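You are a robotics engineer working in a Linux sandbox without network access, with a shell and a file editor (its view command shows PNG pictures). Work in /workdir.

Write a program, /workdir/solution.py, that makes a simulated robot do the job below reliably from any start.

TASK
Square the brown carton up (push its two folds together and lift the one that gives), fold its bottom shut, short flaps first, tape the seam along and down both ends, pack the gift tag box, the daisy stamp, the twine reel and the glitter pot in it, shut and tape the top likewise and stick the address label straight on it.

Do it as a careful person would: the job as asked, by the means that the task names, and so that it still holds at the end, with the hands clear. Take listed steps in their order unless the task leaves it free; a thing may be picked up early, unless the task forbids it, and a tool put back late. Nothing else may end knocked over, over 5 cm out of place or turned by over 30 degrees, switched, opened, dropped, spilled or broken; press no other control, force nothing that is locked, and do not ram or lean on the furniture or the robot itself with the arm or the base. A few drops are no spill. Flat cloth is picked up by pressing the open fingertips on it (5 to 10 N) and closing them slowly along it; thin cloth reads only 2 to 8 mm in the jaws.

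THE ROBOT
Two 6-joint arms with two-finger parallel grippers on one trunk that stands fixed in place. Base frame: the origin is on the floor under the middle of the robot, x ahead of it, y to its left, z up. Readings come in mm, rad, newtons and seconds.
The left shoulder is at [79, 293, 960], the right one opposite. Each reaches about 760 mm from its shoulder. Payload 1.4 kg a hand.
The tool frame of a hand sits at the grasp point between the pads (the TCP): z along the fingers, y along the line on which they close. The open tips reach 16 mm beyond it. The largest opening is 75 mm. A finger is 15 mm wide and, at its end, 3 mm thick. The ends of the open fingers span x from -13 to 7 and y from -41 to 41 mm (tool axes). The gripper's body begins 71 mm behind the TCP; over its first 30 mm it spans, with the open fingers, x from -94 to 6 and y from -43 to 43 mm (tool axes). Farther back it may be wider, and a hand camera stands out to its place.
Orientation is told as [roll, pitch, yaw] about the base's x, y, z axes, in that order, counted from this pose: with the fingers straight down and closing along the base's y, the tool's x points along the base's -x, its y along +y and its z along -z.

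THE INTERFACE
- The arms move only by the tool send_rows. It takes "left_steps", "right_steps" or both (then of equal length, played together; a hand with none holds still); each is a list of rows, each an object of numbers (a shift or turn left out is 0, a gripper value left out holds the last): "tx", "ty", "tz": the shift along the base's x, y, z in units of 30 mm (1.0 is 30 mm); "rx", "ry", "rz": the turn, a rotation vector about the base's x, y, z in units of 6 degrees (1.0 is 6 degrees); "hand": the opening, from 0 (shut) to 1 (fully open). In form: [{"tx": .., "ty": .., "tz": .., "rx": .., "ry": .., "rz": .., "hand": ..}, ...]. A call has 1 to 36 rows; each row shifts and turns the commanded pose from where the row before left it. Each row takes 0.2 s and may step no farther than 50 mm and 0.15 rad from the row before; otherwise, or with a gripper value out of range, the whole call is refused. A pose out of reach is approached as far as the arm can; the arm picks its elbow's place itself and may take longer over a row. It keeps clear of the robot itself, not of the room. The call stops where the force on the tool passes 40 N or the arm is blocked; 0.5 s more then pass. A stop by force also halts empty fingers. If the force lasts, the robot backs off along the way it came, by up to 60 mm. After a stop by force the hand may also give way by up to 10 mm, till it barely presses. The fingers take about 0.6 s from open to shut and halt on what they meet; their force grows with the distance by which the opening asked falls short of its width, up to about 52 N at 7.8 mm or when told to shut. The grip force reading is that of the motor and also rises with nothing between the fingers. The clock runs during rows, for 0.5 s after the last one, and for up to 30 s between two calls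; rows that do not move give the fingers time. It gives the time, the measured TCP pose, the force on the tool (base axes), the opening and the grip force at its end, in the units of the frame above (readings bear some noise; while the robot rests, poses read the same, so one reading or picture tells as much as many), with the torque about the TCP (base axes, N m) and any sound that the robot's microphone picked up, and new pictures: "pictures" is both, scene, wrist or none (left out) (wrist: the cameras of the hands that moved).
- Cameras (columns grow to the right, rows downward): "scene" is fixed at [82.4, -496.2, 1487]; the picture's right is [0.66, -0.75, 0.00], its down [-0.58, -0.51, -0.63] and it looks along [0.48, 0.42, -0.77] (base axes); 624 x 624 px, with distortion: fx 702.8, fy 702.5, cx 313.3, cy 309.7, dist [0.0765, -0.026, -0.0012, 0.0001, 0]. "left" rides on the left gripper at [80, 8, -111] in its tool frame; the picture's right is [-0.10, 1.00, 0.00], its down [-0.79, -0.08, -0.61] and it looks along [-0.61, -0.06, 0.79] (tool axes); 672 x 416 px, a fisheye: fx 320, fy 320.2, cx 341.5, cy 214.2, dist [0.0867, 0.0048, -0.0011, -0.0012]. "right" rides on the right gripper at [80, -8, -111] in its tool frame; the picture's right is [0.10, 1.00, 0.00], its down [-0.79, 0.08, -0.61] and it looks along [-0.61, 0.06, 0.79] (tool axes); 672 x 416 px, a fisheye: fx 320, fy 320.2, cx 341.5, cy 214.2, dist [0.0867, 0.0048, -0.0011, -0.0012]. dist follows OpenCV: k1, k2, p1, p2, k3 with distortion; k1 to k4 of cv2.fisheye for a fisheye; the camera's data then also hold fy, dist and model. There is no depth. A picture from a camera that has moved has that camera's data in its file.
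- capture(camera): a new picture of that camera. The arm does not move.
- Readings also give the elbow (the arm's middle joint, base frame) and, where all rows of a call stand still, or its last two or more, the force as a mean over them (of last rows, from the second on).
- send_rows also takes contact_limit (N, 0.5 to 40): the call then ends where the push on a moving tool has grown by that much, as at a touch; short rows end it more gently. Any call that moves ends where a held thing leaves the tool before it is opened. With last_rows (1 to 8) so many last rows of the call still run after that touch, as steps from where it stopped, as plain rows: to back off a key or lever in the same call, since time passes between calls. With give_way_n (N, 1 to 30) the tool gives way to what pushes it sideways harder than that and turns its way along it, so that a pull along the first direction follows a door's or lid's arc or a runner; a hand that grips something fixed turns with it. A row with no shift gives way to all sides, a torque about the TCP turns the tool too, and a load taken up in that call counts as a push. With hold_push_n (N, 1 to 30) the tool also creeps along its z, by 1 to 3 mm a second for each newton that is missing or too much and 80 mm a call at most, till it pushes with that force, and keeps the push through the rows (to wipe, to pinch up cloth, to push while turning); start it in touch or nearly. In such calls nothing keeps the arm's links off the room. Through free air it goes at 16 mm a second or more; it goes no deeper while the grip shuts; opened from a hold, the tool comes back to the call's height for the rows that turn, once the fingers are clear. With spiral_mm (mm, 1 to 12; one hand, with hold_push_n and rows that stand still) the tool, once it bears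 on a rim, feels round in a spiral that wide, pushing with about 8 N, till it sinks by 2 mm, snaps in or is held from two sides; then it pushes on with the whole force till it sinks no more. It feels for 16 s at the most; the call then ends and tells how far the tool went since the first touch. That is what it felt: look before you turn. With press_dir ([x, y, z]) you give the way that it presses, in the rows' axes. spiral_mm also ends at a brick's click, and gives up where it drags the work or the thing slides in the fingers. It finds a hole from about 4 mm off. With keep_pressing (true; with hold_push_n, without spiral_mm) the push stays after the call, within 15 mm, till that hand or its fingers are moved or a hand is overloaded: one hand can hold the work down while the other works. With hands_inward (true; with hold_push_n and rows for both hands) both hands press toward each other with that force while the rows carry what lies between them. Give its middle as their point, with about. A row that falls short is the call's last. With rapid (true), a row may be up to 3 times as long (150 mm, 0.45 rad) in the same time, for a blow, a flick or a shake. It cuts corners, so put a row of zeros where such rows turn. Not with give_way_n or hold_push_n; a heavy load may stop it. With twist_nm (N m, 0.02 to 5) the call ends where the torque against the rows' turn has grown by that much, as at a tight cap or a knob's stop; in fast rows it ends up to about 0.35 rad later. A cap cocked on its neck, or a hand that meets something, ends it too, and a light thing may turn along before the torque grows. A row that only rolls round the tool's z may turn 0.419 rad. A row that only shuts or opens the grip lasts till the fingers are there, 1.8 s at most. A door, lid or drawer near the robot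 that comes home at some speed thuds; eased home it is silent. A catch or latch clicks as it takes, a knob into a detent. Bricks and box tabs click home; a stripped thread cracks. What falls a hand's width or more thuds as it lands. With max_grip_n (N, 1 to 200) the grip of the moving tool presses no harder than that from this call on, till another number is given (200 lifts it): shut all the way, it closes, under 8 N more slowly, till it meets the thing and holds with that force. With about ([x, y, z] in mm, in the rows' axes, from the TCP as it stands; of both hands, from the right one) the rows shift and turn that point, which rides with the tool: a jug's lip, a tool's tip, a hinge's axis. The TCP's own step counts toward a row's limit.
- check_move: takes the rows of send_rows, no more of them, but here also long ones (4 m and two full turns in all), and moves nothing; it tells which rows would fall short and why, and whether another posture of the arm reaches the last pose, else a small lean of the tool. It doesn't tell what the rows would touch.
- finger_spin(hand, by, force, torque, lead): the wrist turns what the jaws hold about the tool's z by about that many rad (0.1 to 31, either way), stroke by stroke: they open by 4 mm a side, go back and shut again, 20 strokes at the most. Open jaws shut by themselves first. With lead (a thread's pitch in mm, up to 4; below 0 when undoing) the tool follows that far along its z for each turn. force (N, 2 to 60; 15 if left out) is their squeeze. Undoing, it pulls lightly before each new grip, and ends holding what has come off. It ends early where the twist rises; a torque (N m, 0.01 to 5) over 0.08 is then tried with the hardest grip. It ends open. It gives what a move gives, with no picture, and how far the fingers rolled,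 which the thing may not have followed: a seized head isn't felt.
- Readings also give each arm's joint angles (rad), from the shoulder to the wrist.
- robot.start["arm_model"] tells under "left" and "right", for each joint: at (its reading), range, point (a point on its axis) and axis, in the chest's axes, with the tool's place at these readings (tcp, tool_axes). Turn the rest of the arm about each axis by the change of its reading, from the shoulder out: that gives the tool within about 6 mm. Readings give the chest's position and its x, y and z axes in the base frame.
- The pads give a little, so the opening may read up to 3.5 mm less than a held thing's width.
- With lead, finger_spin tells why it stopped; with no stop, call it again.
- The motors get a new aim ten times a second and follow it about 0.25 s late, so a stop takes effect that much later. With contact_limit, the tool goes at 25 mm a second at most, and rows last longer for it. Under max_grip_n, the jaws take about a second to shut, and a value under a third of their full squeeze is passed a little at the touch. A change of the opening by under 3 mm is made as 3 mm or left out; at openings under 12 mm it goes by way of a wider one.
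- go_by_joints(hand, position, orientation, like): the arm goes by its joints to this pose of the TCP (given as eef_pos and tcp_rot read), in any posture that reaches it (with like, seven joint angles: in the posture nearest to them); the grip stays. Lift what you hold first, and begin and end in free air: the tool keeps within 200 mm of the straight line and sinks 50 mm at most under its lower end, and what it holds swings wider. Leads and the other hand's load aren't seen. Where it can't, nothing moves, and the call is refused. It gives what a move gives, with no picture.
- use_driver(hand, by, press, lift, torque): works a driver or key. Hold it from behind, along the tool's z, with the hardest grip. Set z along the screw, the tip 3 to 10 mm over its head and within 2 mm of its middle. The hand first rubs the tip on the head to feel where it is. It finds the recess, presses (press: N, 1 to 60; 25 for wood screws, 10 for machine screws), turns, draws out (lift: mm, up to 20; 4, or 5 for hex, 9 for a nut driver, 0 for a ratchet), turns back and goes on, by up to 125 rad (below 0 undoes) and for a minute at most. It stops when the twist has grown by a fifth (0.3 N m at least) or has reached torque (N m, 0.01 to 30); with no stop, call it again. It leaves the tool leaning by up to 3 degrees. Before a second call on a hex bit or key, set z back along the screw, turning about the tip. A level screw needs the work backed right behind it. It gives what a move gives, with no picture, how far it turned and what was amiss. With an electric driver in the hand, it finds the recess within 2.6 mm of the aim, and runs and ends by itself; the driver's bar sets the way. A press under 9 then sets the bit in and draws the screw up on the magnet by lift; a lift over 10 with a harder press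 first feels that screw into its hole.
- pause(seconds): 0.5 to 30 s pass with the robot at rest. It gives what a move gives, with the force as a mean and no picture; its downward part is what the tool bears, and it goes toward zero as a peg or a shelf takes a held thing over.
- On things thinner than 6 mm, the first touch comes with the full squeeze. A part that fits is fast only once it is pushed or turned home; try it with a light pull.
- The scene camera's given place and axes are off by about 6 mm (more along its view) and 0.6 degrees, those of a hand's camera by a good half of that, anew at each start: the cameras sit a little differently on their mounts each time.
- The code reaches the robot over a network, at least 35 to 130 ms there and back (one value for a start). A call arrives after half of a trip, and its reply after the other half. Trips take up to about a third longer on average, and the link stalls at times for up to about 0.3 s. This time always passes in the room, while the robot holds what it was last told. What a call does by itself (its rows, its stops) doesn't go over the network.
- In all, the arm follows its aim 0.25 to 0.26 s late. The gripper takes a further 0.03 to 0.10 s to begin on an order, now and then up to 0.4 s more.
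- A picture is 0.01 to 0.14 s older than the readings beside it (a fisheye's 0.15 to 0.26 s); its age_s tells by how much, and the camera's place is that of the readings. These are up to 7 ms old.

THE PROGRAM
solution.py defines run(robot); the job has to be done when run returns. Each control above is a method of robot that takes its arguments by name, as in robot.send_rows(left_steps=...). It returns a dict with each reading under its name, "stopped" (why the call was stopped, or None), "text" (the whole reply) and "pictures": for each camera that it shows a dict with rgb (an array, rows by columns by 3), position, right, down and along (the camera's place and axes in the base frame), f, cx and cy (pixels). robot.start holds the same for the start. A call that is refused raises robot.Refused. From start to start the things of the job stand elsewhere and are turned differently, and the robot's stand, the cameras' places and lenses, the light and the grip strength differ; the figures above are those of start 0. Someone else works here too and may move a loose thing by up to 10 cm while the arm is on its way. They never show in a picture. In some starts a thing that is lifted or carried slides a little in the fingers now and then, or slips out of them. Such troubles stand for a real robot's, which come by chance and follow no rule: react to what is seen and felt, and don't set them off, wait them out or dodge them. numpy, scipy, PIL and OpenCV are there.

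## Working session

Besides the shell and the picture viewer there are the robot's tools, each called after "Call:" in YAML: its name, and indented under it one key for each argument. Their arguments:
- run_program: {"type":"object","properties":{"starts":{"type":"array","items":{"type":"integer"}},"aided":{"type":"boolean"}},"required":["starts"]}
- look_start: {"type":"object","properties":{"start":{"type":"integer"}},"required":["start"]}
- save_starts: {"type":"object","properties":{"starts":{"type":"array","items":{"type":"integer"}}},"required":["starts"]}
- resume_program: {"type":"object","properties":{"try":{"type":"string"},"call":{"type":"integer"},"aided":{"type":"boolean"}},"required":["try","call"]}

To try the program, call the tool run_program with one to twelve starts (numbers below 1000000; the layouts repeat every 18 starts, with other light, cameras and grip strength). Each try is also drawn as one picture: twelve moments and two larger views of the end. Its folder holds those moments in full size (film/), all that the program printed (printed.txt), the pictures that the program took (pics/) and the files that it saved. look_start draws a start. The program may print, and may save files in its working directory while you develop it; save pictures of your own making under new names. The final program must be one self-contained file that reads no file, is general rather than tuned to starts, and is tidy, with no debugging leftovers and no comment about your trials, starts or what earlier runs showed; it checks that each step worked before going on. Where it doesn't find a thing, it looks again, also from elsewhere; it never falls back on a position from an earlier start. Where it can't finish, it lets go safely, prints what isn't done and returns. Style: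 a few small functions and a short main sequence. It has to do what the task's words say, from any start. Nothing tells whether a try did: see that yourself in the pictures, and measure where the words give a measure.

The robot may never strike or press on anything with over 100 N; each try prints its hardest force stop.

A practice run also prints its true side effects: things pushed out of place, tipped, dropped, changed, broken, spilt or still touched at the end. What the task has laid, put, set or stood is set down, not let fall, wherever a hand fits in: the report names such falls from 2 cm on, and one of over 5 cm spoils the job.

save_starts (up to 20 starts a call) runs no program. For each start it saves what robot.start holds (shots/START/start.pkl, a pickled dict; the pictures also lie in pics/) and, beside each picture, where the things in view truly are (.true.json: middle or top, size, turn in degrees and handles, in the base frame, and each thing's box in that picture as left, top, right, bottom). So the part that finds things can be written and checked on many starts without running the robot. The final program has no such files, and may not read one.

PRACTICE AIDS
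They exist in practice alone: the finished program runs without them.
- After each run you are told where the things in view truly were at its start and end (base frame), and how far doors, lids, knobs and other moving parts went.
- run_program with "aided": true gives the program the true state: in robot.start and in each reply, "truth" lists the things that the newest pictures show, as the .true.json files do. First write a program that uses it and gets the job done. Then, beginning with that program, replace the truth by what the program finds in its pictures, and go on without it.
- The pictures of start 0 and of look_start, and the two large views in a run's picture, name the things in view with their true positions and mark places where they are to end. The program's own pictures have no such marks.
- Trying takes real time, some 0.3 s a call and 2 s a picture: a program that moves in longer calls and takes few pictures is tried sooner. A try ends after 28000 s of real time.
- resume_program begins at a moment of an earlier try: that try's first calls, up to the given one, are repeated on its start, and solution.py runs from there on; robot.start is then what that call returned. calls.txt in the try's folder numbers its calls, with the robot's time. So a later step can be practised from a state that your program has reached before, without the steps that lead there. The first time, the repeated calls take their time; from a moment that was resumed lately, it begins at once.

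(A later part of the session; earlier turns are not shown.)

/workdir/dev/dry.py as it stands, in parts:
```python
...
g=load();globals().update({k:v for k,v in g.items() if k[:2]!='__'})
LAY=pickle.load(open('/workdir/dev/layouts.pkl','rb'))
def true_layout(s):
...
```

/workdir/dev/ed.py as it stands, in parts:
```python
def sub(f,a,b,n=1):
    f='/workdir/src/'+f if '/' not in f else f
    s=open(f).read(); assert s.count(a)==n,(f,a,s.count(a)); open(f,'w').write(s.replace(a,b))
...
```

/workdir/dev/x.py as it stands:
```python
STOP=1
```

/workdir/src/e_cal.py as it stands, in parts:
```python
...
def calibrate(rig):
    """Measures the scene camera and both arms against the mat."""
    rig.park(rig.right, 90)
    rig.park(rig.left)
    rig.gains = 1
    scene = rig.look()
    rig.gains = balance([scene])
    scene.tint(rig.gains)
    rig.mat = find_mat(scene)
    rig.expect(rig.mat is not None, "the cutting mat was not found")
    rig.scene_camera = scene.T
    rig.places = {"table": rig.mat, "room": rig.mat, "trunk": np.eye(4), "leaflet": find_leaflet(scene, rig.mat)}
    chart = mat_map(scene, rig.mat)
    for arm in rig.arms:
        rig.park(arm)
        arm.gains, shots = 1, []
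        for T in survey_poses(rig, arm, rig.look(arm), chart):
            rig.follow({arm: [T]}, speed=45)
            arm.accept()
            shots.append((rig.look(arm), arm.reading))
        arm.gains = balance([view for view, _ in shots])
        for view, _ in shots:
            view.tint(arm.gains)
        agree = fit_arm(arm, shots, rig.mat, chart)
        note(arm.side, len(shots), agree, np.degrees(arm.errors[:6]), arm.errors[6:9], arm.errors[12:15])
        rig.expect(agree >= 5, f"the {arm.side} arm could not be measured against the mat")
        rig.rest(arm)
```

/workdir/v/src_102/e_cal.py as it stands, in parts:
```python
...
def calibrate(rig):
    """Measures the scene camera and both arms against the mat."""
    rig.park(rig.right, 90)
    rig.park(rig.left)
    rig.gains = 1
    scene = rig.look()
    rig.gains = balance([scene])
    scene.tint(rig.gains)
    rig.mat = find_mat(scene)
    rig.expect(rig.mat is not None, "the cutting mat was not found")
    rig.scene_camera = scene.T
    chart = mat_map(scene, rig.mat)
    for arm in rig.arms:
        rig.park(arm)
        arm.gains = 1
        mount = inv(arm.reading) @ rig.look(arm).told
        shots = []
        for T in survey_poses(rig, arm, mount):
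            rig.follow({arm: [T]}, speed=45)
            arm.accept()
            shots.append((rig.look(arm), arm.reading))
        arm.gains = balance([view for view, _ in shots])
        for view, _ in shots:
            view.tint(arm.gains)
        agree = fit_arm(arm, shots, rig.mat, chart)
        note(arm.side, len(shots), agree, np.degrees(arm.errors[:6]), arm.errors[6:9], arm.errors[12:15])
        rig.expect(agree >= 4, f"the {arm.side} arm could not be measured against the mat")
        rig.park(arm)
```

Call:
run_program:
  starts: [59,67,68,77,85,86,58,64,56,65]
  aided: true

```text
start 59: the program ran to its end; ended at 107 s after 68 calls; force stops 0; side effects: none; picture: runs/103_start59/film.png
truly, at the start (base frame, mm): brown carton middle [495.0, 227.0, 742.0], turned -59.0 degrees; gift tag box middle [295.0, 446.0, 758.0], turned -56.0 degrees; brown carton inside top [456.0, 204.0, 818.0], turned -59.0 degrees; daisy stamp middle [270.0, 335.0, 756.0], turned -56.0 degrees; twine reel middle [222.0, 404.0, 761.0], turned -56.0 degrees; glitter pot middle [344.0, 376.0, 761.0], turned -56.0 degrees; address label middle [430.0, 505.0, 815.0], turned -49.0 degrees; picking tray middle [281.0, 393.0, 746.0], turned -56.0 degrees; label feeder middle [450.0, 522.0, 777.0], turned -49.0 degrees; brown carton front bottom flap middle [418.0, 181.0, 742.0], turned to 0.0 degrees (shut 90.0, open 0.0); brown carton back bottom flap middle [495.0, 53.0, 751.0], turned to 0.0 degrees (shut 90.0, open 0.0); brown carton left bottom flap middle [406.0, 209.0, 748.0], turned to 0.0 degrees (shut 90.0, open 0.0); brown carton right bottom flap middle [514.0, 29.0, 744.0], turned to -0.0 degrees (shut 90.0, open 0.0); brown carton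 left wall middle [479.0, 253.0, 748.0], turned to 2.0 degrees (shut 90.0, open 0.0); brown carton left top flap middle [552.0, 296.0, 748.0], turned to 0.0 degrees (shut 90.0, open 0.0); brown carton back wall middle [572.0, 98.0, 751.0], turned to 178.0 degrees (shut 90.0, open 0.0)
truly, at the end (base frame, mm): brown carton middle [495.0, 227.0, 742.0], turned -59.0 degrees; gift tag box middle [295.0, 446.0, 758.0], turned -56.0 degrees; brown carton inside top [456.0, 204.0, 818.0], turned -59.0 degrees; daisy stamp middle [270.0, 335.0, 756.0], turned -56.0 degrees; twine reel middle [222.0, 404.0, 761.0], turned -56.0 degrees; glitter pot middle [344.0, 376.0, 761.0], turned -56.0 degrees; address label middle [430.0, 505.0, 815.0], turned -49.0 degrees; picking tray middle [281.0, 393.0, 746.0], turned -56.0 degrees; label feeder middle [450.0, 522.0, 777.0], turned -49.0 degrees; brown carton left bottom flap middle [406.0, 209.0, 748.0], turned to 0.0 degrees (shut 90.0, open 0.0); brown carton left wall middle [479.0, 253.0, 748.0], turned to 2.0 degrees (shut 90.0, open 0.0); brown carton front bottom flap middle [418.0, 181.0, 742.0], turned to 0.0 degrees (shut 90.0, open 0.0); yellow t-shirt middle [391.0, 766.0, 778.0], its own corners (two of the hem, then the upper outer ends) [[482.0, 720.0, 747.0], [419.0, 788.0, 745.0], [393.0, 865.0, 748.0], [347.0, 674.0, 745.0]], the middle of its top edge [295.0, 804.0, 755.0], 23% lying open; sorting tub middle [382.0, 759.0, 770.0], turned 45.0 degrees
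truly, parts that move: brown carton front bottom flap turns from 90 (shut) to 0 (open) degrees: 0 at the start, 0 to 0 on the way, 0 at the end; brown carton back bottom flap turns from 90 (shut) to 0 (open) degrees: 0 at the start, 0 to 0 on the way, 0 at the end; brown carton left bottom flap turns from 90 (shut) to 0 (open) degrees: 0 at the start, 0 to 0 on the way, 0 at the end; brown carton right bottom flap turns from 90 (shut) to 0 (open) degrees: -0 at the start, -0 to -0 on the way, -0 at the end; brown carton left wall turns from 90 (shut) to 0 (open) degrees: 2 at the start, 2 to 2 on the way, 2 at the end; brown carton left top flap turns from 90 (shut) to 0 (open) degrees: 0 at the start, 0 to 0 on the way, 0 at the end; brown carton back wall turns from 90 (shut) to 0 (open) degrees: 178 at the start, 178 to 178 on the way, 178 at the end; brown carton front top flap turns from 90 (shut) to 0 (open) degrees: 0 at the start, 0 to 0 on the way, 0 at the end
done up to 2

start 67: the program ran to its end; ended at 104 s after 68 calls; force stops 0; side effects: none; picture: runs/103_start67/film.png
truly, at the start (base frame, mm): brown carton middle [458.0, 199.0, 742.0], turned -38.0 degrees; gift tag box middle [281.0, 420.0, 758.0], turned -63.0 degrees; brown carton inside top [431.0, 164.0, 818.0], turned -38.0 degrees; daisy stamp middle [242.0, 313.0, 756.0], turned -63.0 degrees; twine reel middle [203.0, 388.0, 761.0], turned -63.0 degrees; glitter pot middle [320.0, 345.0, 761.0], turned -63.0 degrees; address label middle [387.0, 496.0, 815.0], turned -54.0 degrees; picking tray middle [260.0, 370.0, 746.0], turned -63.0 degrees; brown carton left bottom flap middle [382.0, 151.0, 748.0], turned to 0.0 degrees (shut 90.0, open 0.0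); brown carton front bottom flap middle [403.0, 129.0, 742.0], turned to 0.0 degrees (shut 90.0, open 0.0); label feeder middle [408.0, 511.0, 777.0], turned -54.0 degrees; brown carton left wall middle [434.0, 218.0, 748.0], turned to 2.0 degrees (shut 90.0, open 0.0); brown carton left top flap middle [487.0, 285.0, 748.0], turned to 0.0 degrees (shut 90.0, open 0.0); brown carton back bottom flap middle [522.0, 37.0, 751.0], turned to 0.0 degrees (shut 90.0, open 0.0); brown carton front top flap middle [513.0, 269.0, 742.0], turned to 0.0 degrees (shut 90.0, open 0.0); brown carton right bottom flap middle [548.0, 22.0, 744.0], turned to -0.0 degrees (shut 90.0, open 0.0)
truly, at the end (base frame, mm): brown carton middle [458.0, 199.0, 742.0], turned -38.0 degrees; gift tag box middle [281.0, 420.0, 758.0], turned -63.0 degrees; brown carton inside top [431.0, 164.0, 818.0], turned -38.0 degrees; daisy stamp middle [242.0, 313.0, 756.0], turned -63.0 degrees; twine reel middle [203.0, 388.0, 761.0], turned -63.0 degrees; glitter pot middle [320.0, 345.0, 761.0], turned -63.0 degrees; address label middle [387.0, 496.0, 815.0], turned -54.0 degrees; picking tray middle [260.0, 370.0, 746.0], turned -63.0 degrees; label feeder middle [408.0, 511.0, 777.0], turned -54.0 degrees; yellow t-shirt middle [355.0, 730.0, 778.0], its own corners (two of the hem, then the upper outer ends) [[447.0, 685.0, 747.0], [384.0, 752.0, 745.0], [358.0, 830.0, 748.0], [312.0, 639.0, 745.0]], the middle of its top edge [260.0, 769.0, 755.0], 23% lying open; sorting tub middle [346.0, 724.0, 770.0], turned 45.0 degrees; brown carton left top flap middle [487.0, 285.0, 748.0], turned to 0.0 degrees (shut 90.0, open 0.0); brown carton left wall middle [434.0, 218.0, 748.0], turned to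 2.0 degrees (shut 90.0, open 0.0); brown carton left bottom flap middle [382.0, 151.0, 748.0], turned to 0.0 degrees (shut 90.0, open 0.0); brown carton front top flap middle [513.0, 269.0, 742.0], turned to 0.0 degrees (shut 90.0, open 0.0)
truly, parts that move: brown carton left bottom flap turns from 90 (shut) to 0 (open) degrees: 0 at the start, 0 to 0 on the way, 0 at the end; brown carton front bottom flap turns from 90 (shut) to 0 (open) degrees: 0 at the start, 0 to 0 on the way, 0 at the end; brown carton left wall turns from 90 (shut) to 0 (open) degrees: 2 at the start, 2 to 2 on the way, 2 at the end; brown carton left top flap turns from 90 (shut) to 0 (open) degrees: 0 at the start, 0 to 0 on the way, 0 at the end; brown carton back bottom flap turns from 90 (shut) to 0 (open) degrees: 0 at the start, 0 to 0 on the way, 0 at the end; brown carton front top flap turns from 90 (shut) to 0 (open) degrees: 0 at the start, 0 to 0 on the way, 0 at the end; brown carton right bottom flap turns from 90 (shut) to 0 (open) degrees: -0 at the start, -0 to -0 on the way, -0 at the end; brown carton back wall turns from 90 (shut) to 0 (open) degrees: 178 at the start, 178 to 178 on the way, 178 at the end
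done up to 2

start 68: the program ran to its end; ended at 206 s after 134 calls; force stops 0; side effects: none; picture: runs/103_start68/film.png
truly, at the start (base frame, mm): brown carton middle [506.0, 237.0, 742.0], turned -45.0 degrees; gift tag box middle [291.0, 447.0, 758.0], turned -45.0 degrees; brown carton inside top [474.0, 205.0, 818.0], turned -45.0 degrees; daisy stamp middle [286.0, 333.0, 756.0], turned -45.0 degrees; twine reel middle [227.0, 392.0, 761.0], turned -45.0 degrees; glitter pot middle [351.0, 387.0, 761.0], turned -45.0 degrees; address label middle [441.0, 519.0, 815.0], turned -45.0 degrees; picking tray middle [286.0, 392.0, 746.0], turned -45.0 degrees; brown carton front bottom flap middle [443.0, 174.0, 742.0], turned to 0.0 degrees (shut 90.0, open 0.0); brown carton left bottom flap middle [424.0, 198.0, 748.0], turned to 0.0 degrees (shut 90.0, open 0.0); brown carton back bottom flap middle [549.0, 68.0, 751.0], turned to 0.0 degrees (shut 90.0, open 0.0); brown carton left wall middle [484.0, 258.0, 748.0], turned to 2.0 degrees (shut 90.0, open 0.0); label feeder middle [460.0, 537.0, 777.0], turned -45.0 degrees; brown carton right bottom flap middle [573.0, 50.0, 744.0], turned to -0.0 degrees (shut 90.0, open 0.0); brown carton left top flap middle [544.0, 318.0, 748.0], turned to 0.0 degrees (shut 90.0, open 0.0); brown carton front top flap middle [568.0, 300.0, 742.0], turned to 0.0 degrees (shut 90.0, open 0.0)
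truly, at the end (base frame, mm): brown carton middle [506.0, 237.0, 742.0], turned -45.0 degrees; gift tag box middle [291.0, 447.0, 758.0], turned -45.0 degrees; brown carton inside top [474.0, 205.0, 818.0], turned -45.0 degrees; daisy stamp middle [286.0, 333.0, 756.0], turned -45.0 degrees; twine reel middle [227.0, 392.0, 761.0], turned -45.0 degrees; glitter pot middle [351.0, 387.0, 761.0], turned -45.0 degrees; address label middle [441.0, 519.0, 815.0], turned -45.0 degrees; picking tray middle [286.0, 392.0, 746.0], turned -45.0 degrees; label feeder middle [460.0, 537.0, 777.0], turned -45.0 degrees; brown carton left bottom flap middle [424.0, 198.0, 748.0], turned to 0.0 degrees (shut 90.0, open 0.0); brown carton left wall middle [484.0, 258.0, 748.0], turned to 2.0 degrees (shut 90.0, open 0.0); brown carton left top flap middle [544.0, 318.0, 748.0], turned to 0.0 degrees (shut 90.0, open 0.0); brown carton front bottom flap middle [443.0, 174.0, 742.0], turned to 0.0 degrees (shut 90.0, open 0.0); yellow t-shirt middle [391.0, 766.0, 778.0], its own corners (two of the hem, then the upper outer ends) [[482.0, 720.0, 747.0], [419.0, 788.0, 745.0], [393.0, 865.0, 748.0], [347.0, 674.0, 745.0]], the middle of its top edge [295.0, 804.0, 755.0], 23% lying open
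truly, parts that move: brown carton front bottom flap turns from 90 (shut) to 0 (open) degrees: 0 at the start, 0 to 0 on the way, 0 at the end; brown carton left bottom flap turns from 90 (shut) to 0 (open) degrees: 0 at the start, 0 to 0 on the way, 0 at the end; brown carton back bottom flap turns from 90 (shut) to 0 (open) degrees: 0 at the start, 0 to 0 on the way, 0 at the end; brown carton left wall turns from 90 (shut) to 0 (open) degrees: 2 at the start, 2 to 2 on the way, 2 at the end; brown carton right bottom flap turns from 90 (shut) to 0 (open) degrees: -0 at the start, -0 to -0 on the way, -0 at the end; brown carton left top flap turns from 90 (shut) to 0 (open) degrees: 0 at the start, 0 to 0 on the way, 0 at the end; brown carton front top flap turns from 90 (shut) to 0 (open) degrees: 0 at the start, 0 to 0 on the way, 0 at the end; brown carton back top flap turns from 90 (shut) to 0 (open) degrees: 0 at the start, 0 to 0 on the way, 0 at the end
Trouble: the right arm could not be measured against the mat.
done up to 2

start 77: the program ran to its end; ended at 103 s after 68 calls; force stops 0; side effects: none; picture: runs/103_start77/film.png
truly, at the start (base frame, mm): brown carton middle [495.0, 227.0, 742.0], turned -59.0 degrees; gift tag box middle [295.0, 446.0, 758.0], turned -56.0 degrees; brown carton inside top [456.0, 204.0, 818.0], turned -59.0 degrees; daisy stamp middle [270.0, 335.0, 756.0], turned -56.0 degrees; twine reel middle [222.0, 404.0, 761.0], turned -56.0 degrees; glitter pot middle [344.0, 376.0, 761.0], turned -56.0 degrees; address label middle [430.0, 505.0, 815.0], turned -49.0 degrees; picking tray middle [281.0, 393.0, 746.0], turned -56.0 degrees; brown carton front bottom flap middle [418.0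, 181.0, 742.0], turned to 0.0 degrees (shut 90.0, open 0.0); label feeder middle [450.0, 522.0, 777.0], turned -49.0 degrees; brown carton left bottom flap middle [406.0, 209.0, 748.0], turned to 0.0 degrees (shut 90.0, open 0.0); brown carton back bottom flap middle [495.0, 53.0, 751.0], turned to 0.0 degrees (shut 90.0, open 0.0); brown carton right bottom flap middle [514.0, 29.0, 744.0], turned to -0.0 degrees (shut 90.0, open 0.0); brown carton left wall middle [479.0, 253.0, 748.0], turned to 2.0 degrees (shut 90.0, open 0.0); brown carton back wall middle [572.0, 98.0, 751.0], turned to 178.0 degrees (shut 90.0, open 0.0); brown carton right wall middle [587.0, 72.0, 744.0], turned to 2.0 degrees (shut 90.0, open 0.0)
truly, at the end (base frame, mm): brown carton middle [495.0, 227.0, 742.0], turned -59.0 degrees; gift tag box middle [295.0, 446.0, 758.0], turned -56.0 degrees; brown carton inside top [456.0, 204.0, 818.0], turned -59.0 degrees; daisy stamp middle [270.0, 335.0, 756.0], turned -56.0 degrees; twine reel middle [222.0, 404.0, 761.0], turned -56.0 degrees; glitter pot middle [344.0, 376.0, 761.0], turned -56.0 degrees; address label middle [430.0, 505.0, 815.0], turned -49.0 degrees; picking tray middle [281.0, 393.0, 746.0], turned -56.0 degrees; label feeder middle [450.0, 522.0, 777.0], turned -49.0 degrees; brown carton left bottom flap middle [406.0, 209.0, 748.0], turned to 0.0 degrees (shut 90.0, open 0.0); brown carton left wall middle [479.0, 253.0, 748.0], turned to 2.0 degrees (shut 90.0, open 0.0); brown carton front bottom flap middle [418.0, 181.0, 742.0], turned to 0.0 degrees (shut 90.0, open 0.0); yellow t-shirt middle [391.0, 766.0, 778.0], its own corners (two of the hem, then the upper outer ends) [[482.0, 720.0, 747.0], [419.0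, 788.0, 745.0], [393.0, 865.0, 748.0], [347.0, 674.0, 745.0]], the middle of its top edge [295.0, 804.0, 755.0], 23% lying open
truly, parts that move: brown carton front bottom flap turns from 90 (shut) to 0 (open) degrees: 0 at the start, 0 to 0 on the way, 0 at the end; brown carton left bottom flap turns from 90 (shut) to 0 (open) degrees: 0 at the start, 0 to 0 on the way, 0 at the end; brown carton back bottom flap turns from 90 (shut) to 0 (open) degrees: 0 at the start, 0 to 0 on the way, 0 at the end; brown carton right bottom flap turns from 90 (shut) to 0 (open) degrees: -0 at the start, -0 to -0 on the way, -0 at the end; brown carton left wall turns from 90 (shut) to 0 (open) degrees: 2 at the start, 2 to 2 on the way, 2 at the end; brown carton back wall turns from 90 (shut) to 0 (open) degrees: 178 at the start, 178 to 178 on the way, 178 at the end; brown carton right wall turns from 90 (shut) to 0 (open) degrees: 2 at the start, 2 to 2 on the way, 2 at the end; brown carton left top flap turns from 90 (shut) to 0 (open) degrees: 0 at the start, 0 to 0 on the way, 0 at the end
done up to 2

start 85: the program ran to its end; ended at 101 s after 68 calls; force stops 0; side effects: none; picture: runs/103_start85/film.png
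truly, at the start (base frame, mm): brown carton middle [458.0, 199.0, 742.0], turned -38.0 degrees; gift tag box middle [281.0, 420.0, 758.0], turned -63.0 degrees; brown carton inside top [431.0, 164.0, 818.0], turned -38.0 degrees; daisy stamp middle [242.0, 313.0, 756.0], turned -63.0 degrees; twine reel middle [203.0, 388.0, 761.0], turned -63.0 degrees; glitter pot middle [320.0, 345.0, 761.0], turned -63.0 degrees; address label middle [387.0, 496.0, 815.0], turned -54.0 degrees; picking tray middle [260.0, 370.0, 746.0], turned -63.0 degrees; brown carton left bottom flap middle [382.0, 151.0, 748.0], turned to 0.0 degrees (shut 90.0, open 0.0); brown carton front bottom flap middle [403.0, 129.0, 742.0], turned to 0.0 degrees (shut 90.0, open 0.0); label feeder middle [408.0, 511.0, 777.0], turned -54.0 degrees; brown carton left wall middle [434.0, 218.0, 748.0], turned to 2.0 degrees (shut 90.0, open 0.0); brown carton back bottom flap middle [522.0, 37.0, 751.0], turned to 0.0 degrees (shut 90.0, open 0.0); brown carton left top flap middle [487.0, 285.0, 748.0], turned to 0.0 degrees (shut 90.0, open 0.0); brown carton right bottom flap middle [548.0, 22.0, 744.0], turned to -0.0 degrees (shut 90.0, open 0.0); brown carton front top flap middle [513.0, 269.0, 742.0], turned to 0.0 degrees (shut 90.0, open 0.0)
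truly, at the end (base frame, mm): brown carton middle [458.0, 199.0, 742.0], turned -38.0 degrees; gift tag box middle [281.0, 420.0, 758.0], turned -63.0 degrees; brown carton inside top [431.0, 164.0, 818.0], turned -38.0 degrees; daisy stamp middle [242.0, 313.0, 756.0], turned -63.0 degrees; twine reel middle [203.0, 388.0, 761.0], turned -63.0 degrees; glitter pot middle [320.0, 345.0, 761.0], turned -63.0 degrees; address label middle [387.0, 496.0, 815.0], turned -54.0 degrees; picking tray middle [260.0, 370.0, 746.0], turned -63.0 degrees; label feeder middle [408.0, 511.0, 777.0], turned -54.0 degrees; yellow t-shirt middle [355.0, 730.0, 778.0], its own corners (two of the hem, then the upper outer ends) [[447.0, 685.0, 747.0], [384.0, 752.0, 745.0], [358.0, 830.0, 748.0], [312.0, 639.0, 745.0]], the middle of its top edge [260.0, 769.0, 755.0], 23% lying open; brown carton left top flap middle [487.0, 285.0, 748.0], turned to 0.0 degrees (shut 90.0, open 0.0); brown carton left wall middle [434.0, 218.0, 748.0], turned to 2.0 degrees (shut 90.0, open 0.0); sorting tub middle [346.0, 724.0, 770.0], turned 45.0 degrees; brown carton left bottom flap middle [382.0, 151.0, 748.0], turned to 0.0 degrees (shut 90.0, open 0.0); brown carton front top flap middle [513.0, 269.0, 742.0], turned to 0.0 degrees (shut 90.0, open 0.0)
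truly, parts that move: brown carton left bottom flap turns from 90 (shut) to 0 (open) degrees: 0 at the start, 0 to 0 on the way, 0 at the end; brown carton front bottom flap turns from 90 (shut) to 0 (open) degrees: 0 at the start, 0 to 0 on the way, 0 at the end; brown carton left wall turns from 90 (shut) to 0 (open) degrees: 2 at the start, 2 to 2 on the way, 2 at the end; brown carton back bottom flap turns from 90 (shut) to 0 (open) degrees: 0 at the start, 0 to 0 on the way, 0 at the end; brown carton left top flap turns from 90 (shut) to 0 (open) degrees: 0 at the start, 0 to 0 on the way, 0 at the end; brown carton right bottom flap turns from 90 (shut) to 0 (open) degrees: -0 at the start, -0 to -0 on the way, -0 at the end; brown carton front top flap turns from 90 (shut) to 0 (open) degrees: 0 at the start, 0 to 0 on the way, 0 at the end; brown carton back wall turns from 90 (shut) to 0 (open) degrees: 178 at the start, 178 to 178 on the way, 178 at the end
done up to 2

start 86: the program ran to its end; ended at 102 s after 68 calls; force stops 0; side effects: none; picture: runs/103_start86/film.png
truly, at the start (base frame, mm): brown carton middle [506.0, 237.0, 742.0], turned -45.0 degrees; gift tag box middle [291.0, 447.0, 758.0], turned -45.0 degrees; brown carton inside top [474.0, 205.0, 818.0], turned -45.0 degrees; daisy stamp middle [286.0, 333.0, 756.0], turned -45.0 degrees; twine reel middle [227.0, 392.0, 761.0], turned -45.0 degrees; glitter pot middle [351.0, 387.0, 761.0], turned -45.0 degrees; address label middle [441.0, 519.0, 815.0], turned -45.0 degrees; picking tray middle [286.0, 392.0, 746.0], turned -45.0 degrees; brown carton front bottom flap middle [443.0, 174.0, 742.0], turned to 0.0 degrees (shut 90.0, open 0.0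); brown carton left bottom flap middle [424.0, 198.0, 748.0], turned to 0.0 degrees (shut 90.0, open 0.0); brown carton back bottom flap middle [549.0, 68.0, 751.0], turned to 0.0 degrees (shut 90.0, open 0.0); label feeder middle [460.0, 537.0, 777.0], turned -45.0 degrees; brown carton right bottom flap middle [573.0, 50.0, 744.0], turned to -0.0 degrees (shut 90.0, open 0.0); brown carton left wall middle [484.0, 258.0, 748.0], turned to 2.0 degrees (shut 90.0, open 0.0); brown carton left top flap middle [544.0, 318.0, 748.0], turned to 0.0 degrees (shut 90.0, open 0.0); brown carton back wall middle [612.0, 131.0, 751.0], turned to 178.0 degrees (shut 90.0, open 0.0)
truly, at the end (base frame, mm): brown carton middle [506.0, 237.0, 742.0], turned -45.0 degrees; gift tag box middle [291.0, 447.0, 758.0], turned -45.0 degrees; brown carton inside top [474.0, 205.0, 818.0], turned -45.0 degrees; daisy stamp middle [286.0, 333.0, 756.0], turned -45.0 degrees; twine reel middle [227.0, 392.0, 761.0], turned -45.0 degrees; glitter pot middle [351.0, 387.0, 761.0], turned -45.0 degrees; address label middle [441.0, 519.0, 815.0], turned -45.0 degrees; picking tray middle [286.0, 392.0, 746.0], turned -45.0 degrees; label feeder middle [460.0, 537.0, 777.0], turned -45.0 degrees; brown carton left bottom flap middle [424.0, 198.0, 748.0], turned to 0.0 degrees (shut 90.0, open 0.0); brown carton left wall middle [484.0, 258.0, 748.0], turned to 2.0 degrees (shut 90.0, open 0.0); brown carton left top flap middle [544.0, 318.0, 748.0], turned to 0.0 degrees (shut 90.0, open 0.0); yellow t-shirt middle [391.0, 766.0, 778.0], its own corners (two of the hem, then the upper outer ends) [[482.0, 720.0, 747.0], [419.0, 788.0, 745.0], [393.0, 865.0, 748.0], [347.0, 674.0, 745.0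]], the middle of its top edge [295.0, 804.0, 755.0], 23% lying open; brown carton front bottom flap middle [443.0, 174.0, 742.0], turned to 0.0 degrees (shut 90.0, open 0.0)
truly, parts that move: brown carton front bottom flap turns from 90 (shut) to 0 (open) degrees: 0 at the start, 0 to 0 on the way, 0 at the end; brown carton left bottom flap turns from 90 (shut) to 0 (open) degrees: 0 at the start, 0 to 0 on the way, 0 at the end; brown carton back bottom flap turns from 90 (shut) to 0 (open) degrees: 0 at the start, 0 to 0 on the way, 0 at the end; brown carton right bottom flap turns from 90 (shut) to 0 (open) degrees: -0 at the start, -0 to -0 on the way, -0 at the end; brown carton left wall turns from 90 (shut) to 0 (open) degrees: 2 at the start, 2 to 2 on the way, 2 at the end; brown carton left top flap turns from 90 (shut) to 0 (open) degrees: 0 at the start, 0 to 0 on the way, 0 at the end; brown carton back wall turns from 90 (shut) to 0 (open) degrees: 178 at the start, 178 to 178 on the way, 178 at the end; brown carton front top flap turns from 90 (shut) to 0 (open) degrees: 0 at the start, 0 to 0 on the way, 0 at the end
done up to 2

start 58: the program ran to its end; ended at 96 s after 67 calls; force stops 0; side effects: none; picture: runs/103_start58/film.png
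truly, at the start (base frame, mm): gift tag box middle [542.0, 148.0, 758.0], turned -107.0 degrees; brown carton inside top [484.0, -104.0, 818.0], turned -114.0 degrees; daisy stamp middle [439.0, 100.0, 756.0], turned -107.0 degrees; twine reel middle [464.0, 180.0, 761.0], turned -107.0 degrees; glitter pot middle [516.0, 67.0, 761.0], turned -107.0 degrees; address label middle [681.0, 104.0, 815.0], turned -82.0 degrees; brown carton back bottom flap middle [382.0, -223.0, 751.0], turned to 0.0 degrees (shut 90.0, open 0.0); picking tray middle [491.0, 127.0, 746.0], turned -107.0 degrees; brown carton right bottom flap middle [373.0, -252.0, 744.0], turned to -0.0 degrees (shut 90.0, open 0.0); brown carton front bottom flap middle [444.0, -86.0, 742.0], turned to 0.0 degrees (shut 90.0, open 0.0); brown carton left bottom flap middle [460.0, -60.0, 748.0], turned to 0.0 degrees (shut 90.0, open 0.0); brown carton back wall middle [463.0, -259.0, 751.0], turned to 178.0 degrees (shut 90.0, open 0.0); brown carton right wall middle [450.0, -287.0, 744.0], turned to 2.0 degrees (shut 90.0, open 0.0); brown carton left wall middle [537.0, -95.0, 748.0], turned to 2.0 degrees (shut 90.0, open 0.0); brown carton back top flap middle [544.0, -296.0, 751.0], turned to 0.0 degrees (shut 90.0, open 0.0); brown carton right top flap middle [528.0, -322.0, 744.0], turned to -0.0 degrees (shut 90.0, open 0.0)
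truly, at the end (base frame, mm): brown carton middle [525.0, -123.0, 742.0], turned -114.0 degrees; gift tag box middle [542.0, 148.0, 758.0], turned -107.0 degrees; brown carton inside top [484.0, -104.0, 818.0], turned -114.0 degrees; daisy stamp middle [439.0, 100.0, 756.0], turned -107.0 degrees; twine reel middle [464.0, 180.0, 761.0], turned -107.0 degrees; glitter pot middle [516.0, 67.0, 761.0], turned -107.0 degrees; address label middle [681.0, 104.0, 815.0], turned -82.0 degrees; picking tray middle [491.0, 127.0, 746.0], turned -107.0 degrees
truly, parts that move: brown carton back bottom flap turns from 90 (shut) to 0 (open) degrees: 0 at the start, 0 to 0 on the way, 0 at the end; brown carton right bottom flap turns from 90 (shut) to 0 (open) degrees: -0 at the start, -0 to -0 on the way, -0 at the end; brown carton front bottom flap turns from 90 (shut) to 0 (open) degrees: 0 at the start, 0 to 0 on the way, 0 at the end; brown carton left bottom flap turns from 90 (shut) to 0 (open) degrees: 0 at the start, 0 to 0 on the way, 0 at the end; brown carton back wall turns from 90 (shut) to 0 (open) degrees: 178 at the start, 178 to 178 on the way, 178 at the end; brown carton right wall turns from 90 (shut) to 0 (open) degrees: 2 at the start, 2 to 2 on the way, 2 at the end; brown carton left wall turns from 90 (shut) to 0 (open) degrees: 2 at the start, 2 to 2 on the way, 2 at the end; brown carton back top flap turns from 90 (shut) to 0 (open) degrees: 0 at the start, 0 to 0 on the way, 0 at the end
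done up to 2

start 64: the program ran to its end; ended at 96 s after 67 calls; force stops 0; side effects: none; picture: runs/103_start64/film.png
truly, at the start (base frame, mm): brown carton middle [306.0, -81.0, 742.0], turned -87.0 degrees; gift tag box middle [346.0, 197.0, 758.0], turned -95.0 degrees; brown carton inside top [261.0, -84.0, 818.0], turned -87.0 degrees; daisy stamp middle [256.0, 127.0, 756.0], turned -95.0 degrees; twine reel middle [263.0, 211.0, 761.0], turned -95.0 degrees; glitter pot middle [339.0, 112.0, 761.0], turned -95.0 degrees; address label middle [473.0, 168.0, 815.0], turned -104.0 degrees; brown carton left wall middle [304.0, -51.0, 748.0], turned to 2.0 degrees (shut 90.0, open 0.0); brown carton left bottom flap middle [219.0, -56.0, 748.0], turned to 0.0 degrees (shut 90.0, open 0.0); brown carton front bottom flap middle [217.0, -86.0, 742.0], turned to 0.0 degrees (shut 90.0, open 0.0); picking tray middle [301.0, 165.0, 746.0], turned -95.0 degrees; brown carton left top flap middle [389.0, -46.0, 748.0], turned to 0.0 degrees (shut 90.0, open 0.0); brown carton front top flap middle [394.0, -76.0, 742.0], turned to 0.0 degrees (shut 90.0, open 0.0); brown carton back wall middle [314.0, -231.0, 751.0], turned to 178.0 degrees (shut 90.0, open 0.0); brown carton back bottom flap middle [225.0, -236.0, 751.0], turned to 0.0 degrees (shut 90.0, open 0.0); brown carton back top flap middle [403.0, -226.0, 751.0], turned to 0.0 degrees (shut 90.0, open 0.0)
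truly, at the end (base frame, mm): brown carton middle [306.0, -81.0, 742.0], turned -87.0 degrees; gift tag box middle [346.0, 197.0, 758.0], turned -95.0 degrees; brown carton inside top [261.0, -84.0, 818.0], turned -87.0 degrees; daisy stamp middle [256.0, 127.0, 756.0], turned -95.0 degrees; twine reel middle [263.0, 211.0, 761.0], turned -95.0 degrees; glitter pot middle [339.0, 112.0, 761.0], turned -95.0 degrees; address label middle [473.0, 168.0, 815.0], turned -104.0 degrees; picking tray middle [301.0, 165.0, 746.0], turned -95.0 degrees; label feeder middle [498.0, 162.0, 777.0], turned -104.0 degrees; yellow t-shirt middle [618.0, 365.0, 778.0], its own corners (two of the hem, then the upper outer ends) [[650.0, 268.0, 747.0], [653.0, 360.0, 745.0], [690.0, 434.0, 748.0], [523.0, 331.0, 745.0]], the middle of its top edge [578.0, 460.0, 755.0], 23% lying open; sorting tub middle [607.0, 367.0, 770.0], turned 0.0 degrees; brown carton right bottom flap middle [231.0, -266.0, 744.0], turned to -0.0 degrees (shut 90.0, open 0.0); brown carton back bottom flap middle [225.0, -236.0, 751.0], turned to 0.0 degrees (shut 90.0, open 0.0)
truly, parts that move: brown carton left wall turns from 90 (shut) to 0 (open) degrees: 2 at the start, 2 to 2 on the way, 2 at the end; brown carton left bottom flap turns from 90 (shut) to 0 (open) degrees: 0 at the start, 0 to 0 on the way, 0 at the end; brown carton front bottom flap turns from 90 (shut) to 0 (open) degrees: 0 at the start, 0 to 0 on the way, 0 at the end; brown carton left top flap turns from 90 (shut) to 0 (open) degrees: 0 at the start, 0 to 0 on the way, 0 at the end; brown carton front top flap turns from 90 (shut) to 0 (open) degrees: 0 at the start, 0 to 0 on the way, 0 at the end; brown carton back wall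 turns from 90 (shut) to 0 (open) degrees: 178 at the start, 178 to 178 on the way, 178 at the end; brown carton back bottom flap turns from 90 (shut) to 0 (open) degrees: 0 at the start, 0 to 0 on the way, 0 at the end; brown carton back top flap turns from 90 (shut) to 0 (open) degrees: 0 at the start, 0 to 0 on the way, 0 at the end
done up to 2

start 56: the program ran to its end; ended at 101 s after 67 calls; force stops 0; side effects: none; picture: runs/103_start56/film.png
truly, at the start (base frame, mm): brown carton middle [384.0, -28.0, 742.0], turned -88.0 degrees; gift tag box middle [375.0, 251.0, 758.0], turned -79.0 degrees; brown carton inside top [340.0, -30.0, 818.0], turned -88.0 degrees; daisy stamp middle [307.0, 159.0, 756.0], turned -79.0 degrees; twine reel middle [291.0, 241.0, 761.0], turned -79.0 degrees; glitter pot middle [391.0, 167.0, 761.0], turned -79.0 degrees; address label middle [511.0, 186.0, 815.0], turned -90.0 degrees; picking tray middle [340.0, 208.0, 746.0], turned -79.0 degrees; brown carton left bottom flap middle [298.0, -1.0, 748.0], turned to 0.0 degrees (shut 90.0, open 0.0); brown carton front bottom flap middle [295.0, -31.0, 742.0], turned to 0.0 degrees (shut 90.0, open 0.0); brown carton left wall middle [383.0, 2.0, 748.0], turned to 2.0 degrees (shut 90.0, open 0.0); brown carton back bottom flap middle [300.0, -181.0, 751.0], turned to 0.0 degrees (shut 90.0, open 0.0); brown carton back wall middle [389.0, -178.0, 751.0], turned to 178.0 degrees (shut 90.0, open 0.0); brown carton right bottom flap middle [305.0, -211.0, 744.0], turned to -0.0 degrees (shut 90.0, open 0.0); brown carton left top flap middle [468.0, 5.0, 748.0], turned to 0.0 degrees (shut 90.0, open 0.0); label feeder middle [537.0, 186.0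, 777.0], turned -90.0 degrees
truly, at the end (base frame, mm): brown carton middle [384.0, -28.0, 742.0], turned -88.0 degrees; gift tag box middle [375.0, 251.0, 758.0], turned -79.0 degrees; brown carton inside top [340.0, -30.0, 818.0], turned -88.0 degrees; daisy stamp middle [307.0, 159.0, 756.0], turned -79.0 degrees; twine reel middle [291.0, 241.0, 761.0], turned -79.0 degrees; glitter pot middle [391.0, 167.0, 761.0], turned -79.0 degrees; address label middle [511.0, 186.0, 815.0], turned -90.0 degrees; picking tray middle [340.0, 208.0, 746.0], turned -79.0 degrees; label feeder middle [537.0, 186.0, 777.0], turned -90.0 degrees
truly, parts that move: brown carton left bottom flap turns from 90 (shut) to 0 (open) degrees: 0 at the start, 0 to 0 on the way, 0 at the end; brown carton front bottom flap turns from 90 (shut) to 0 (open) degrees: 0 at the start, 0 to 0 on the way, 0 at the end; brown carton left wall turns from 90 (shut) to 0 (open) degrees: 2 at the start, 2 to 2 on the way, 2 at the end; brown carton back bottom flap turns from 90 (shut) to 0 (open) degrees: 0 at the start, 0 to 0 on the way, 0 at the end; brown carton back wall turns from 90 (shut) to 0 (open) degrees: 178 at the start, 178 to 178 on the way, 178 at the end; brown carton right bottom flap turns from 90 (shut) to 0 (open) degrees: -0 at the start, -0 to -0 on the way, -0 at the end; brown carton left top flap turns from 90 (shut) to 0 (open) degrees: 0 at the start, 0 to 0 on the way, 0 at the end; brown carton front top flap turns from 90 (shut) to 0 (open) degrees: 0 at the start, 0 to 0 on the way, 0 at the end
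done up to 2

start 65: the program ran to its end; ended at 104 s after 67 calls; force stops 0; side effects: none; picture: runs/103_start65/film.png
truly, at the start (base frame, mm): gift tag box middle [532.0, 205.0, 758.0], turned -84.0 degrees; brown carton inside top [474.0, -84.0, 818.0], turned -86.0 degrees; daisy stamp middle [457.0, 120.0, 756.0], turned -84.0 degrees; twine reel middle [448.0, 203.0, 761.0], turned -84.0 degrees; glitter pot middle [541.0, 121.0, 761.0], turned -84.0 degrees; address label middle [663.0, 162.0, 815.0], turned -94.0 degrees; brown carton left bottom flap middle [432.0, -57.0, 748.0], turned to 0.0 degrees (shut 90.0, open 0.0); brown carton front bottom flap middle [430.0, -87.0, 742.0], turned to 0.0 degrees (shut 90.0, open 0.0); brown carton back bottom flap middle [439.0, -236.0, 751.0], turned to 0.0 degrees (shut 90.0, open 0.0); brown carton left wall middle [516.0, -51.0, 748.0], turned to 2.0 degrees (shut 90.0, open 0.0); brown carton right bottom flap middle [445.0, -266.0, 744.0], turned to -0.0 degrees (shut 90.0, open 0.0); brown carton back wall middle [528.0, -231.0, 751.0], turned to 178.0 degrees (shut 90.0, open 0.0); picking tray middle [494.0, 166.0, 746.0], turned -84.0 degrees; brown carton right wall middle [530.0, -261.0, 744.0], turned to 2.0 degrees (shut 90.0, open 0.0); brown carton left top flap middle [601.0, -46.0, 748.0], turned to 0.0 degrees (shut 90.0, open 0.0); brown carton front top flap middle [607.0, -75.0, 742.0], turned to 0.0 degrees (shut 90.0, open 0.0)
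truly, at the end (base frame, mm): brown carton middle [518.0, -81.0, 742.0], turned -86.0 degrees; gift tag box middle [532.0, 205.0, 758.0], turned -84.0 degrees; brown carton inside top [474.0, -84.0, 818.0], turned -86.0 degrees; daisy stamp middle [457.0, 120.0, 756.0], turned -84.0 degrees; twine reel middle [448.0, 203.0, 761.0], turned -84.0 degrees; glitter pot middle [541.0, 121.0, 761.0], turned -84.0 degrees; address label middle [663.0, 162.0, 815.0], turned -94.0 degrees; picking tray middle [494.0, 166.0, 746.0], turned -84.0 degrees
truly, parts that move: brown carton left bottom flap turns from 90 (shut) to 0 (open) degrees: 0 at the start, 0 to 0 on the way, 0 at the end; brown carton front bottom flap turns from 90 (shut) to 0 (open) degrees: 0 at the start, 0 to 0 on the way, 0 at the end; brown carton back bottom flap turns from 90 (shut) to 0 (open) degrees: 0 at the start, 0 to 0 on the way, 0 at the end; brown carton left wall turns from 90 (shut) to 0 (open) degrees: 2 at the start, 2 to 2 on the way, 2 at the end; brown carton right bottom flap turns from 90 (shut) to 0 (open) degrees: -0 at the start, -0 to -0 on the way, -0 at the end; brown carton back wall turns from 90 (shut) to 0 (open) degrees: 178 at the start, 178 to 178 on the way, 178 at the end; brown carton right wall turns from 90 (shut) to 0 (open) degrees: 2 at the start, 2 to 2 on the way, 2 at the end; brown carton left top flap turns from 90 (shut) to 0 (open) degrees: 0 at the start, 0 to 0 on the way, 0 at the end
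done up to 2
```

```bash
cd /workdir; for d in runs/103_*; do echo "${d:5} L$((${d##*start}%18))"; grep -h "cells\|^\[[0-9]*\] \(left\|right\) [0-9]\|STOPPED" $d/log.txt | cut -c1-150 | grep -v "left 8 8" | awk '/cells/{c=$0;next}{print $0, substr(c,index(c,"cells"))}'; done; cat /tmp/o1.txt /tmp/o2.txt
```

```text
103_start56 L2
[58] right 8 8 [ 0.1 -0.4 -0.1  0.5 -0.6 -2.2] [ 0.1 -1.3  3.4] [-1.4  2.8 -0.5] cells [0. 0.] [-5598.2 -4462.5     0. ]
103_start58 L4
[30] left 8 7 [ 0.  -0.5 -0.   2.5 -0.3  0.2] [-0.8  0.5 -0.6] [12.1 -4.6 -0.4] cells [0. 0.] [-4244.7 -4014.8     0. ]
[58] right 8 8 [-0.1 -0.6 -0.2 -3.3  0.   4.1] [-0.2 -0.7 -1.4] [-13.7  -8.9   1.8] cells [0. 0.] [-4818.7 -3390.2     0. ]
103_start59 L5
[58] right 8 6 [ 0.  -0.2  0.3 -0.1 -0.5  0.9] [ 2.8 -1.6 -1.8] [ 0.2 -4.3  0.5] cells [0. 0.] [-2489.8 -2483.1     0. ]
103_start64 L10
[58] right 8 8 [ 0.5 -0.2  0.1  3.  -2.4  3.6] [ 1.1 -2.  -0.7] [-0.8 -8.5 -1.3] cells [0. 0.] [-5382.9 -4505.7     0. ]
103_start65 L11
[30] left 8 7 [ 0.5 -0.5 -0.3  2.8 -2.3 -1.1] [-0.1  0.1 -3. ] [ 5.  -1.8  0.2] cells [0. 0.] [-4351.5 -3020.8     0. ]
[58] right 8 8 [ 0.1 -0.7  0.2  0.2 -0.9 -0.2] [0.7 1.2 9.1] [ 0.9 -4.1 -1.5] cells [0. 0.] [-6152.8 -3970.4     0. ]
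103_start67 L13
[58] right 8 5 [ 0.1 -0.3  0.1  2.2 -1.  -0.6] [0.  3.  5.2] [15.5 -2.8 -0. ] cells [  0. -20.] [-3860.  -3053.1     0. ]
103_start68 L14
[58] right 8 4 [ 0.4  0.   0.3  3.7 -1.7 -0.9] [ 1.1 -5.2 -1.5] [16.3  6.1 -0.6] cells [0. 0.] [-2313.1 -2170.2     0. ]
[124] right 8 6 [ 0.4  0.1  0.1  3.9 -1.5 -0.9] [ 2.1 -4.5 -0.6] [15.8  5.8 -0.5] cells [0. 0.] [-3800.4 -3374.3     0. ]
103_start77 L5
[58] right 8 7 [-0.1 -0.  -0.1  0.  -0.5  1. ] [-4.3 -1.3 -2.8] [-3.5  0.5  1.3] cells [0. 0.] [-3930.9 -2313.7     0. ]
103_start85 L13
[58] right 8 6 [ 0.2 -0.3  0.1  2.3 -0.9 -0.4] [2.  0.8 9.9] [ 8.   4.6 -1.4] cells [0. 0.] [-4912.1 -4311.9     0. ]
103_start86 L14
[58] right 8 6 [-0.2  0.2 -0.2  3.6 -1.6 -1.2] [ 1.2 -3.7 -0.9] [6.4 4.2 4.5] cells [0. 0.] [-3704.2 -3046.9     0. ]
5 |2erect <20:-0.1> l9 r6 <0:-0.1> r6 l0 S29/21,-0.28,-0.17 r-0! t22 |3stand <0:4.3> l4  |4square_up <12:1.5> l4 r1 (566,31,35) |5fold_shorts <0:0.5> l6 r4 l1 l9 r3 l1 r11 l3  |6fold_longs <5:1.5> r5 l10 r6 r2 l3 l4 l7 r7 (433,152,77)t23 |7tape_end r2 l7 r7 r7 r7 r12 l3 r12 r11 r12 r12 r12 r13 (433,152,77) |8turn_over <7:0.6> r1 l5 l4  |9pack_goods <1:1.0> l8 l9 l4 l7 l3 l3 l5 l3 l1 l4 l1 l6 (433,208,-26)t40 |10fold_shorts <1:2.9> l10 l10 r3 r11 l4 (468,145,-1)t25 |11fold_longs <1:1.2> l8 l10 l3 l3 l6 r7 (461,138,75)t58 |12tape_end r1 l7 r8 r8 r10 r12 l6 r10 r7 r10 r10 r10 r11 (461,138,75) |13stick_label l7 l5 r6 l7  |14return_gun r4 r7  cpu200
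14 |2erect <18:-0.1> l9 r6 <0:-0.1> r6 l0 S29/21,-0.28,-0.17 r-0! t30 |3stand <0:4.0> l4  |4square_up <2:1.6> l5 r2 (571,29,22) |5fold_shorts <0:0.6> l7 r6 l1 l9 r3 l1 r11 l3  |6fold_longs <5:1.6> r4 l10 r3 l3 l3 l7 r7 (437,150,77) |7tape_end r2 l7 r7 r7 r7 r12 l3 r12 r11 r12 r12 r12 r13 (437,150,77) |8turn_over <0:2.0> r2 l5 l5  |9pack_goods <2:0.8> l9 l8 l4 l7 l3 l1 l3 l5 l1 l4 l1 l4 (431,213,-25)t21 |10fold_shorts <1:3.0> l10 l10 r3 r11 l4 (459,157,0) |11fold_longs <0:1.2> l8 l10 l3 l1 l7 r7 (444,143,76) |12tape_end r1 l7 r9 r9 r10 r12 l6 r10 r6 r10 r10 r10 r11 (444,143,76) |13stick_label l7 l5 r6 l7  |14return_gun r3  cpu121
13 |2erect <3:0.2> l9 r6 <0:0.2> r4 l0 S29/23,-0.28,-0.17 r1  |3stand <0:4.6> l5  |4square_up <2:4.2> l5 r4 (532,-11,19) |5fold_shorts <0:0.6> l8 r7 l1 l9 r3 l1 r11 l3  |6fold_longs <23:0.3> r9 l10 r0 l3 l4 l4 r7 (446,173,78)t220 |7tape_end r3 l7 r4 r4 r5 r12 l6 r12 r11 r12 r12 r12 r12 (446,173,78) |8turn_over <0:2.6> r3 l5 l6  |9pack_goods <6:-1.2> l9 l8 l5 l5 l-1! l5 l1 l1 l2 l6 l1 l6 (489,201,-13)t64 |10fold_shorts <0:2.8> l10 l10 r3 r11 l3 (432,116,-6) |11fold_longs <0:0.9> r10 l10 l3 l1 l7 r7 (432,88,73) |12tape_end r4 l7 r10 r10 r11 r11 l6 r9 r5 r8 r8 r8 r10 (432,88,73) |13stick_label l7 l5 r7 l7  |14return_gun r1  cpu335
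```

```bash
cd /workdir; python3 - <<'E'
import sys;sys.path.insert(0,'/workdir/dev')
from ed import *
sub('e_cal.py','agree >= 5','agree >= 4')
E
cat /tmp/o2.txt | tail -1 | cut -c1-600; echo "STOP=99" > dev/x.py; ./build.sh dev/x.py; cp -r src v/src_104
```

```text
13 |2erect <3:0.2> l9 r6 <0:0.2> r4 l0 S29/23,-0.28,-0.17 r1  |3stand <0:4.6> l5  |4square_up <2:4.2> l5 r4 (532,-11,19) |5fold_shorts <0:0.6> l8 r7 l1 l9 r3 l1 r11 l3  |6fold_longs <23:0.3> r9 l10 r0 l3 l4 l4 r7 (446,173,78)t220 |7tape_end r3 l7 r4 r4 r5 r12 l6 r12 r11 r12 r12 r12 r12 (446,173,78) |8turn_over <0:2.6> r3 l5 l6  |9pack_goods <6:-1.2> l9 l8 l5 l5 l-1! l5 l1 l1 l2 l6 l1 l6 (489,201,-13)t64 |10fold_shorts <0:2.8> l10 l10 r3 r11 l3 (432,116,-6) |11fold_longs <0:0.9> r10 l10 l3 l1 l7 r7 (432,88,73) |12tape_end r4 l7 r10 r10 r11 r11 l6 r9 r5 r8 r8 r8 r10 (432,88,73) |13stick_label l7
```

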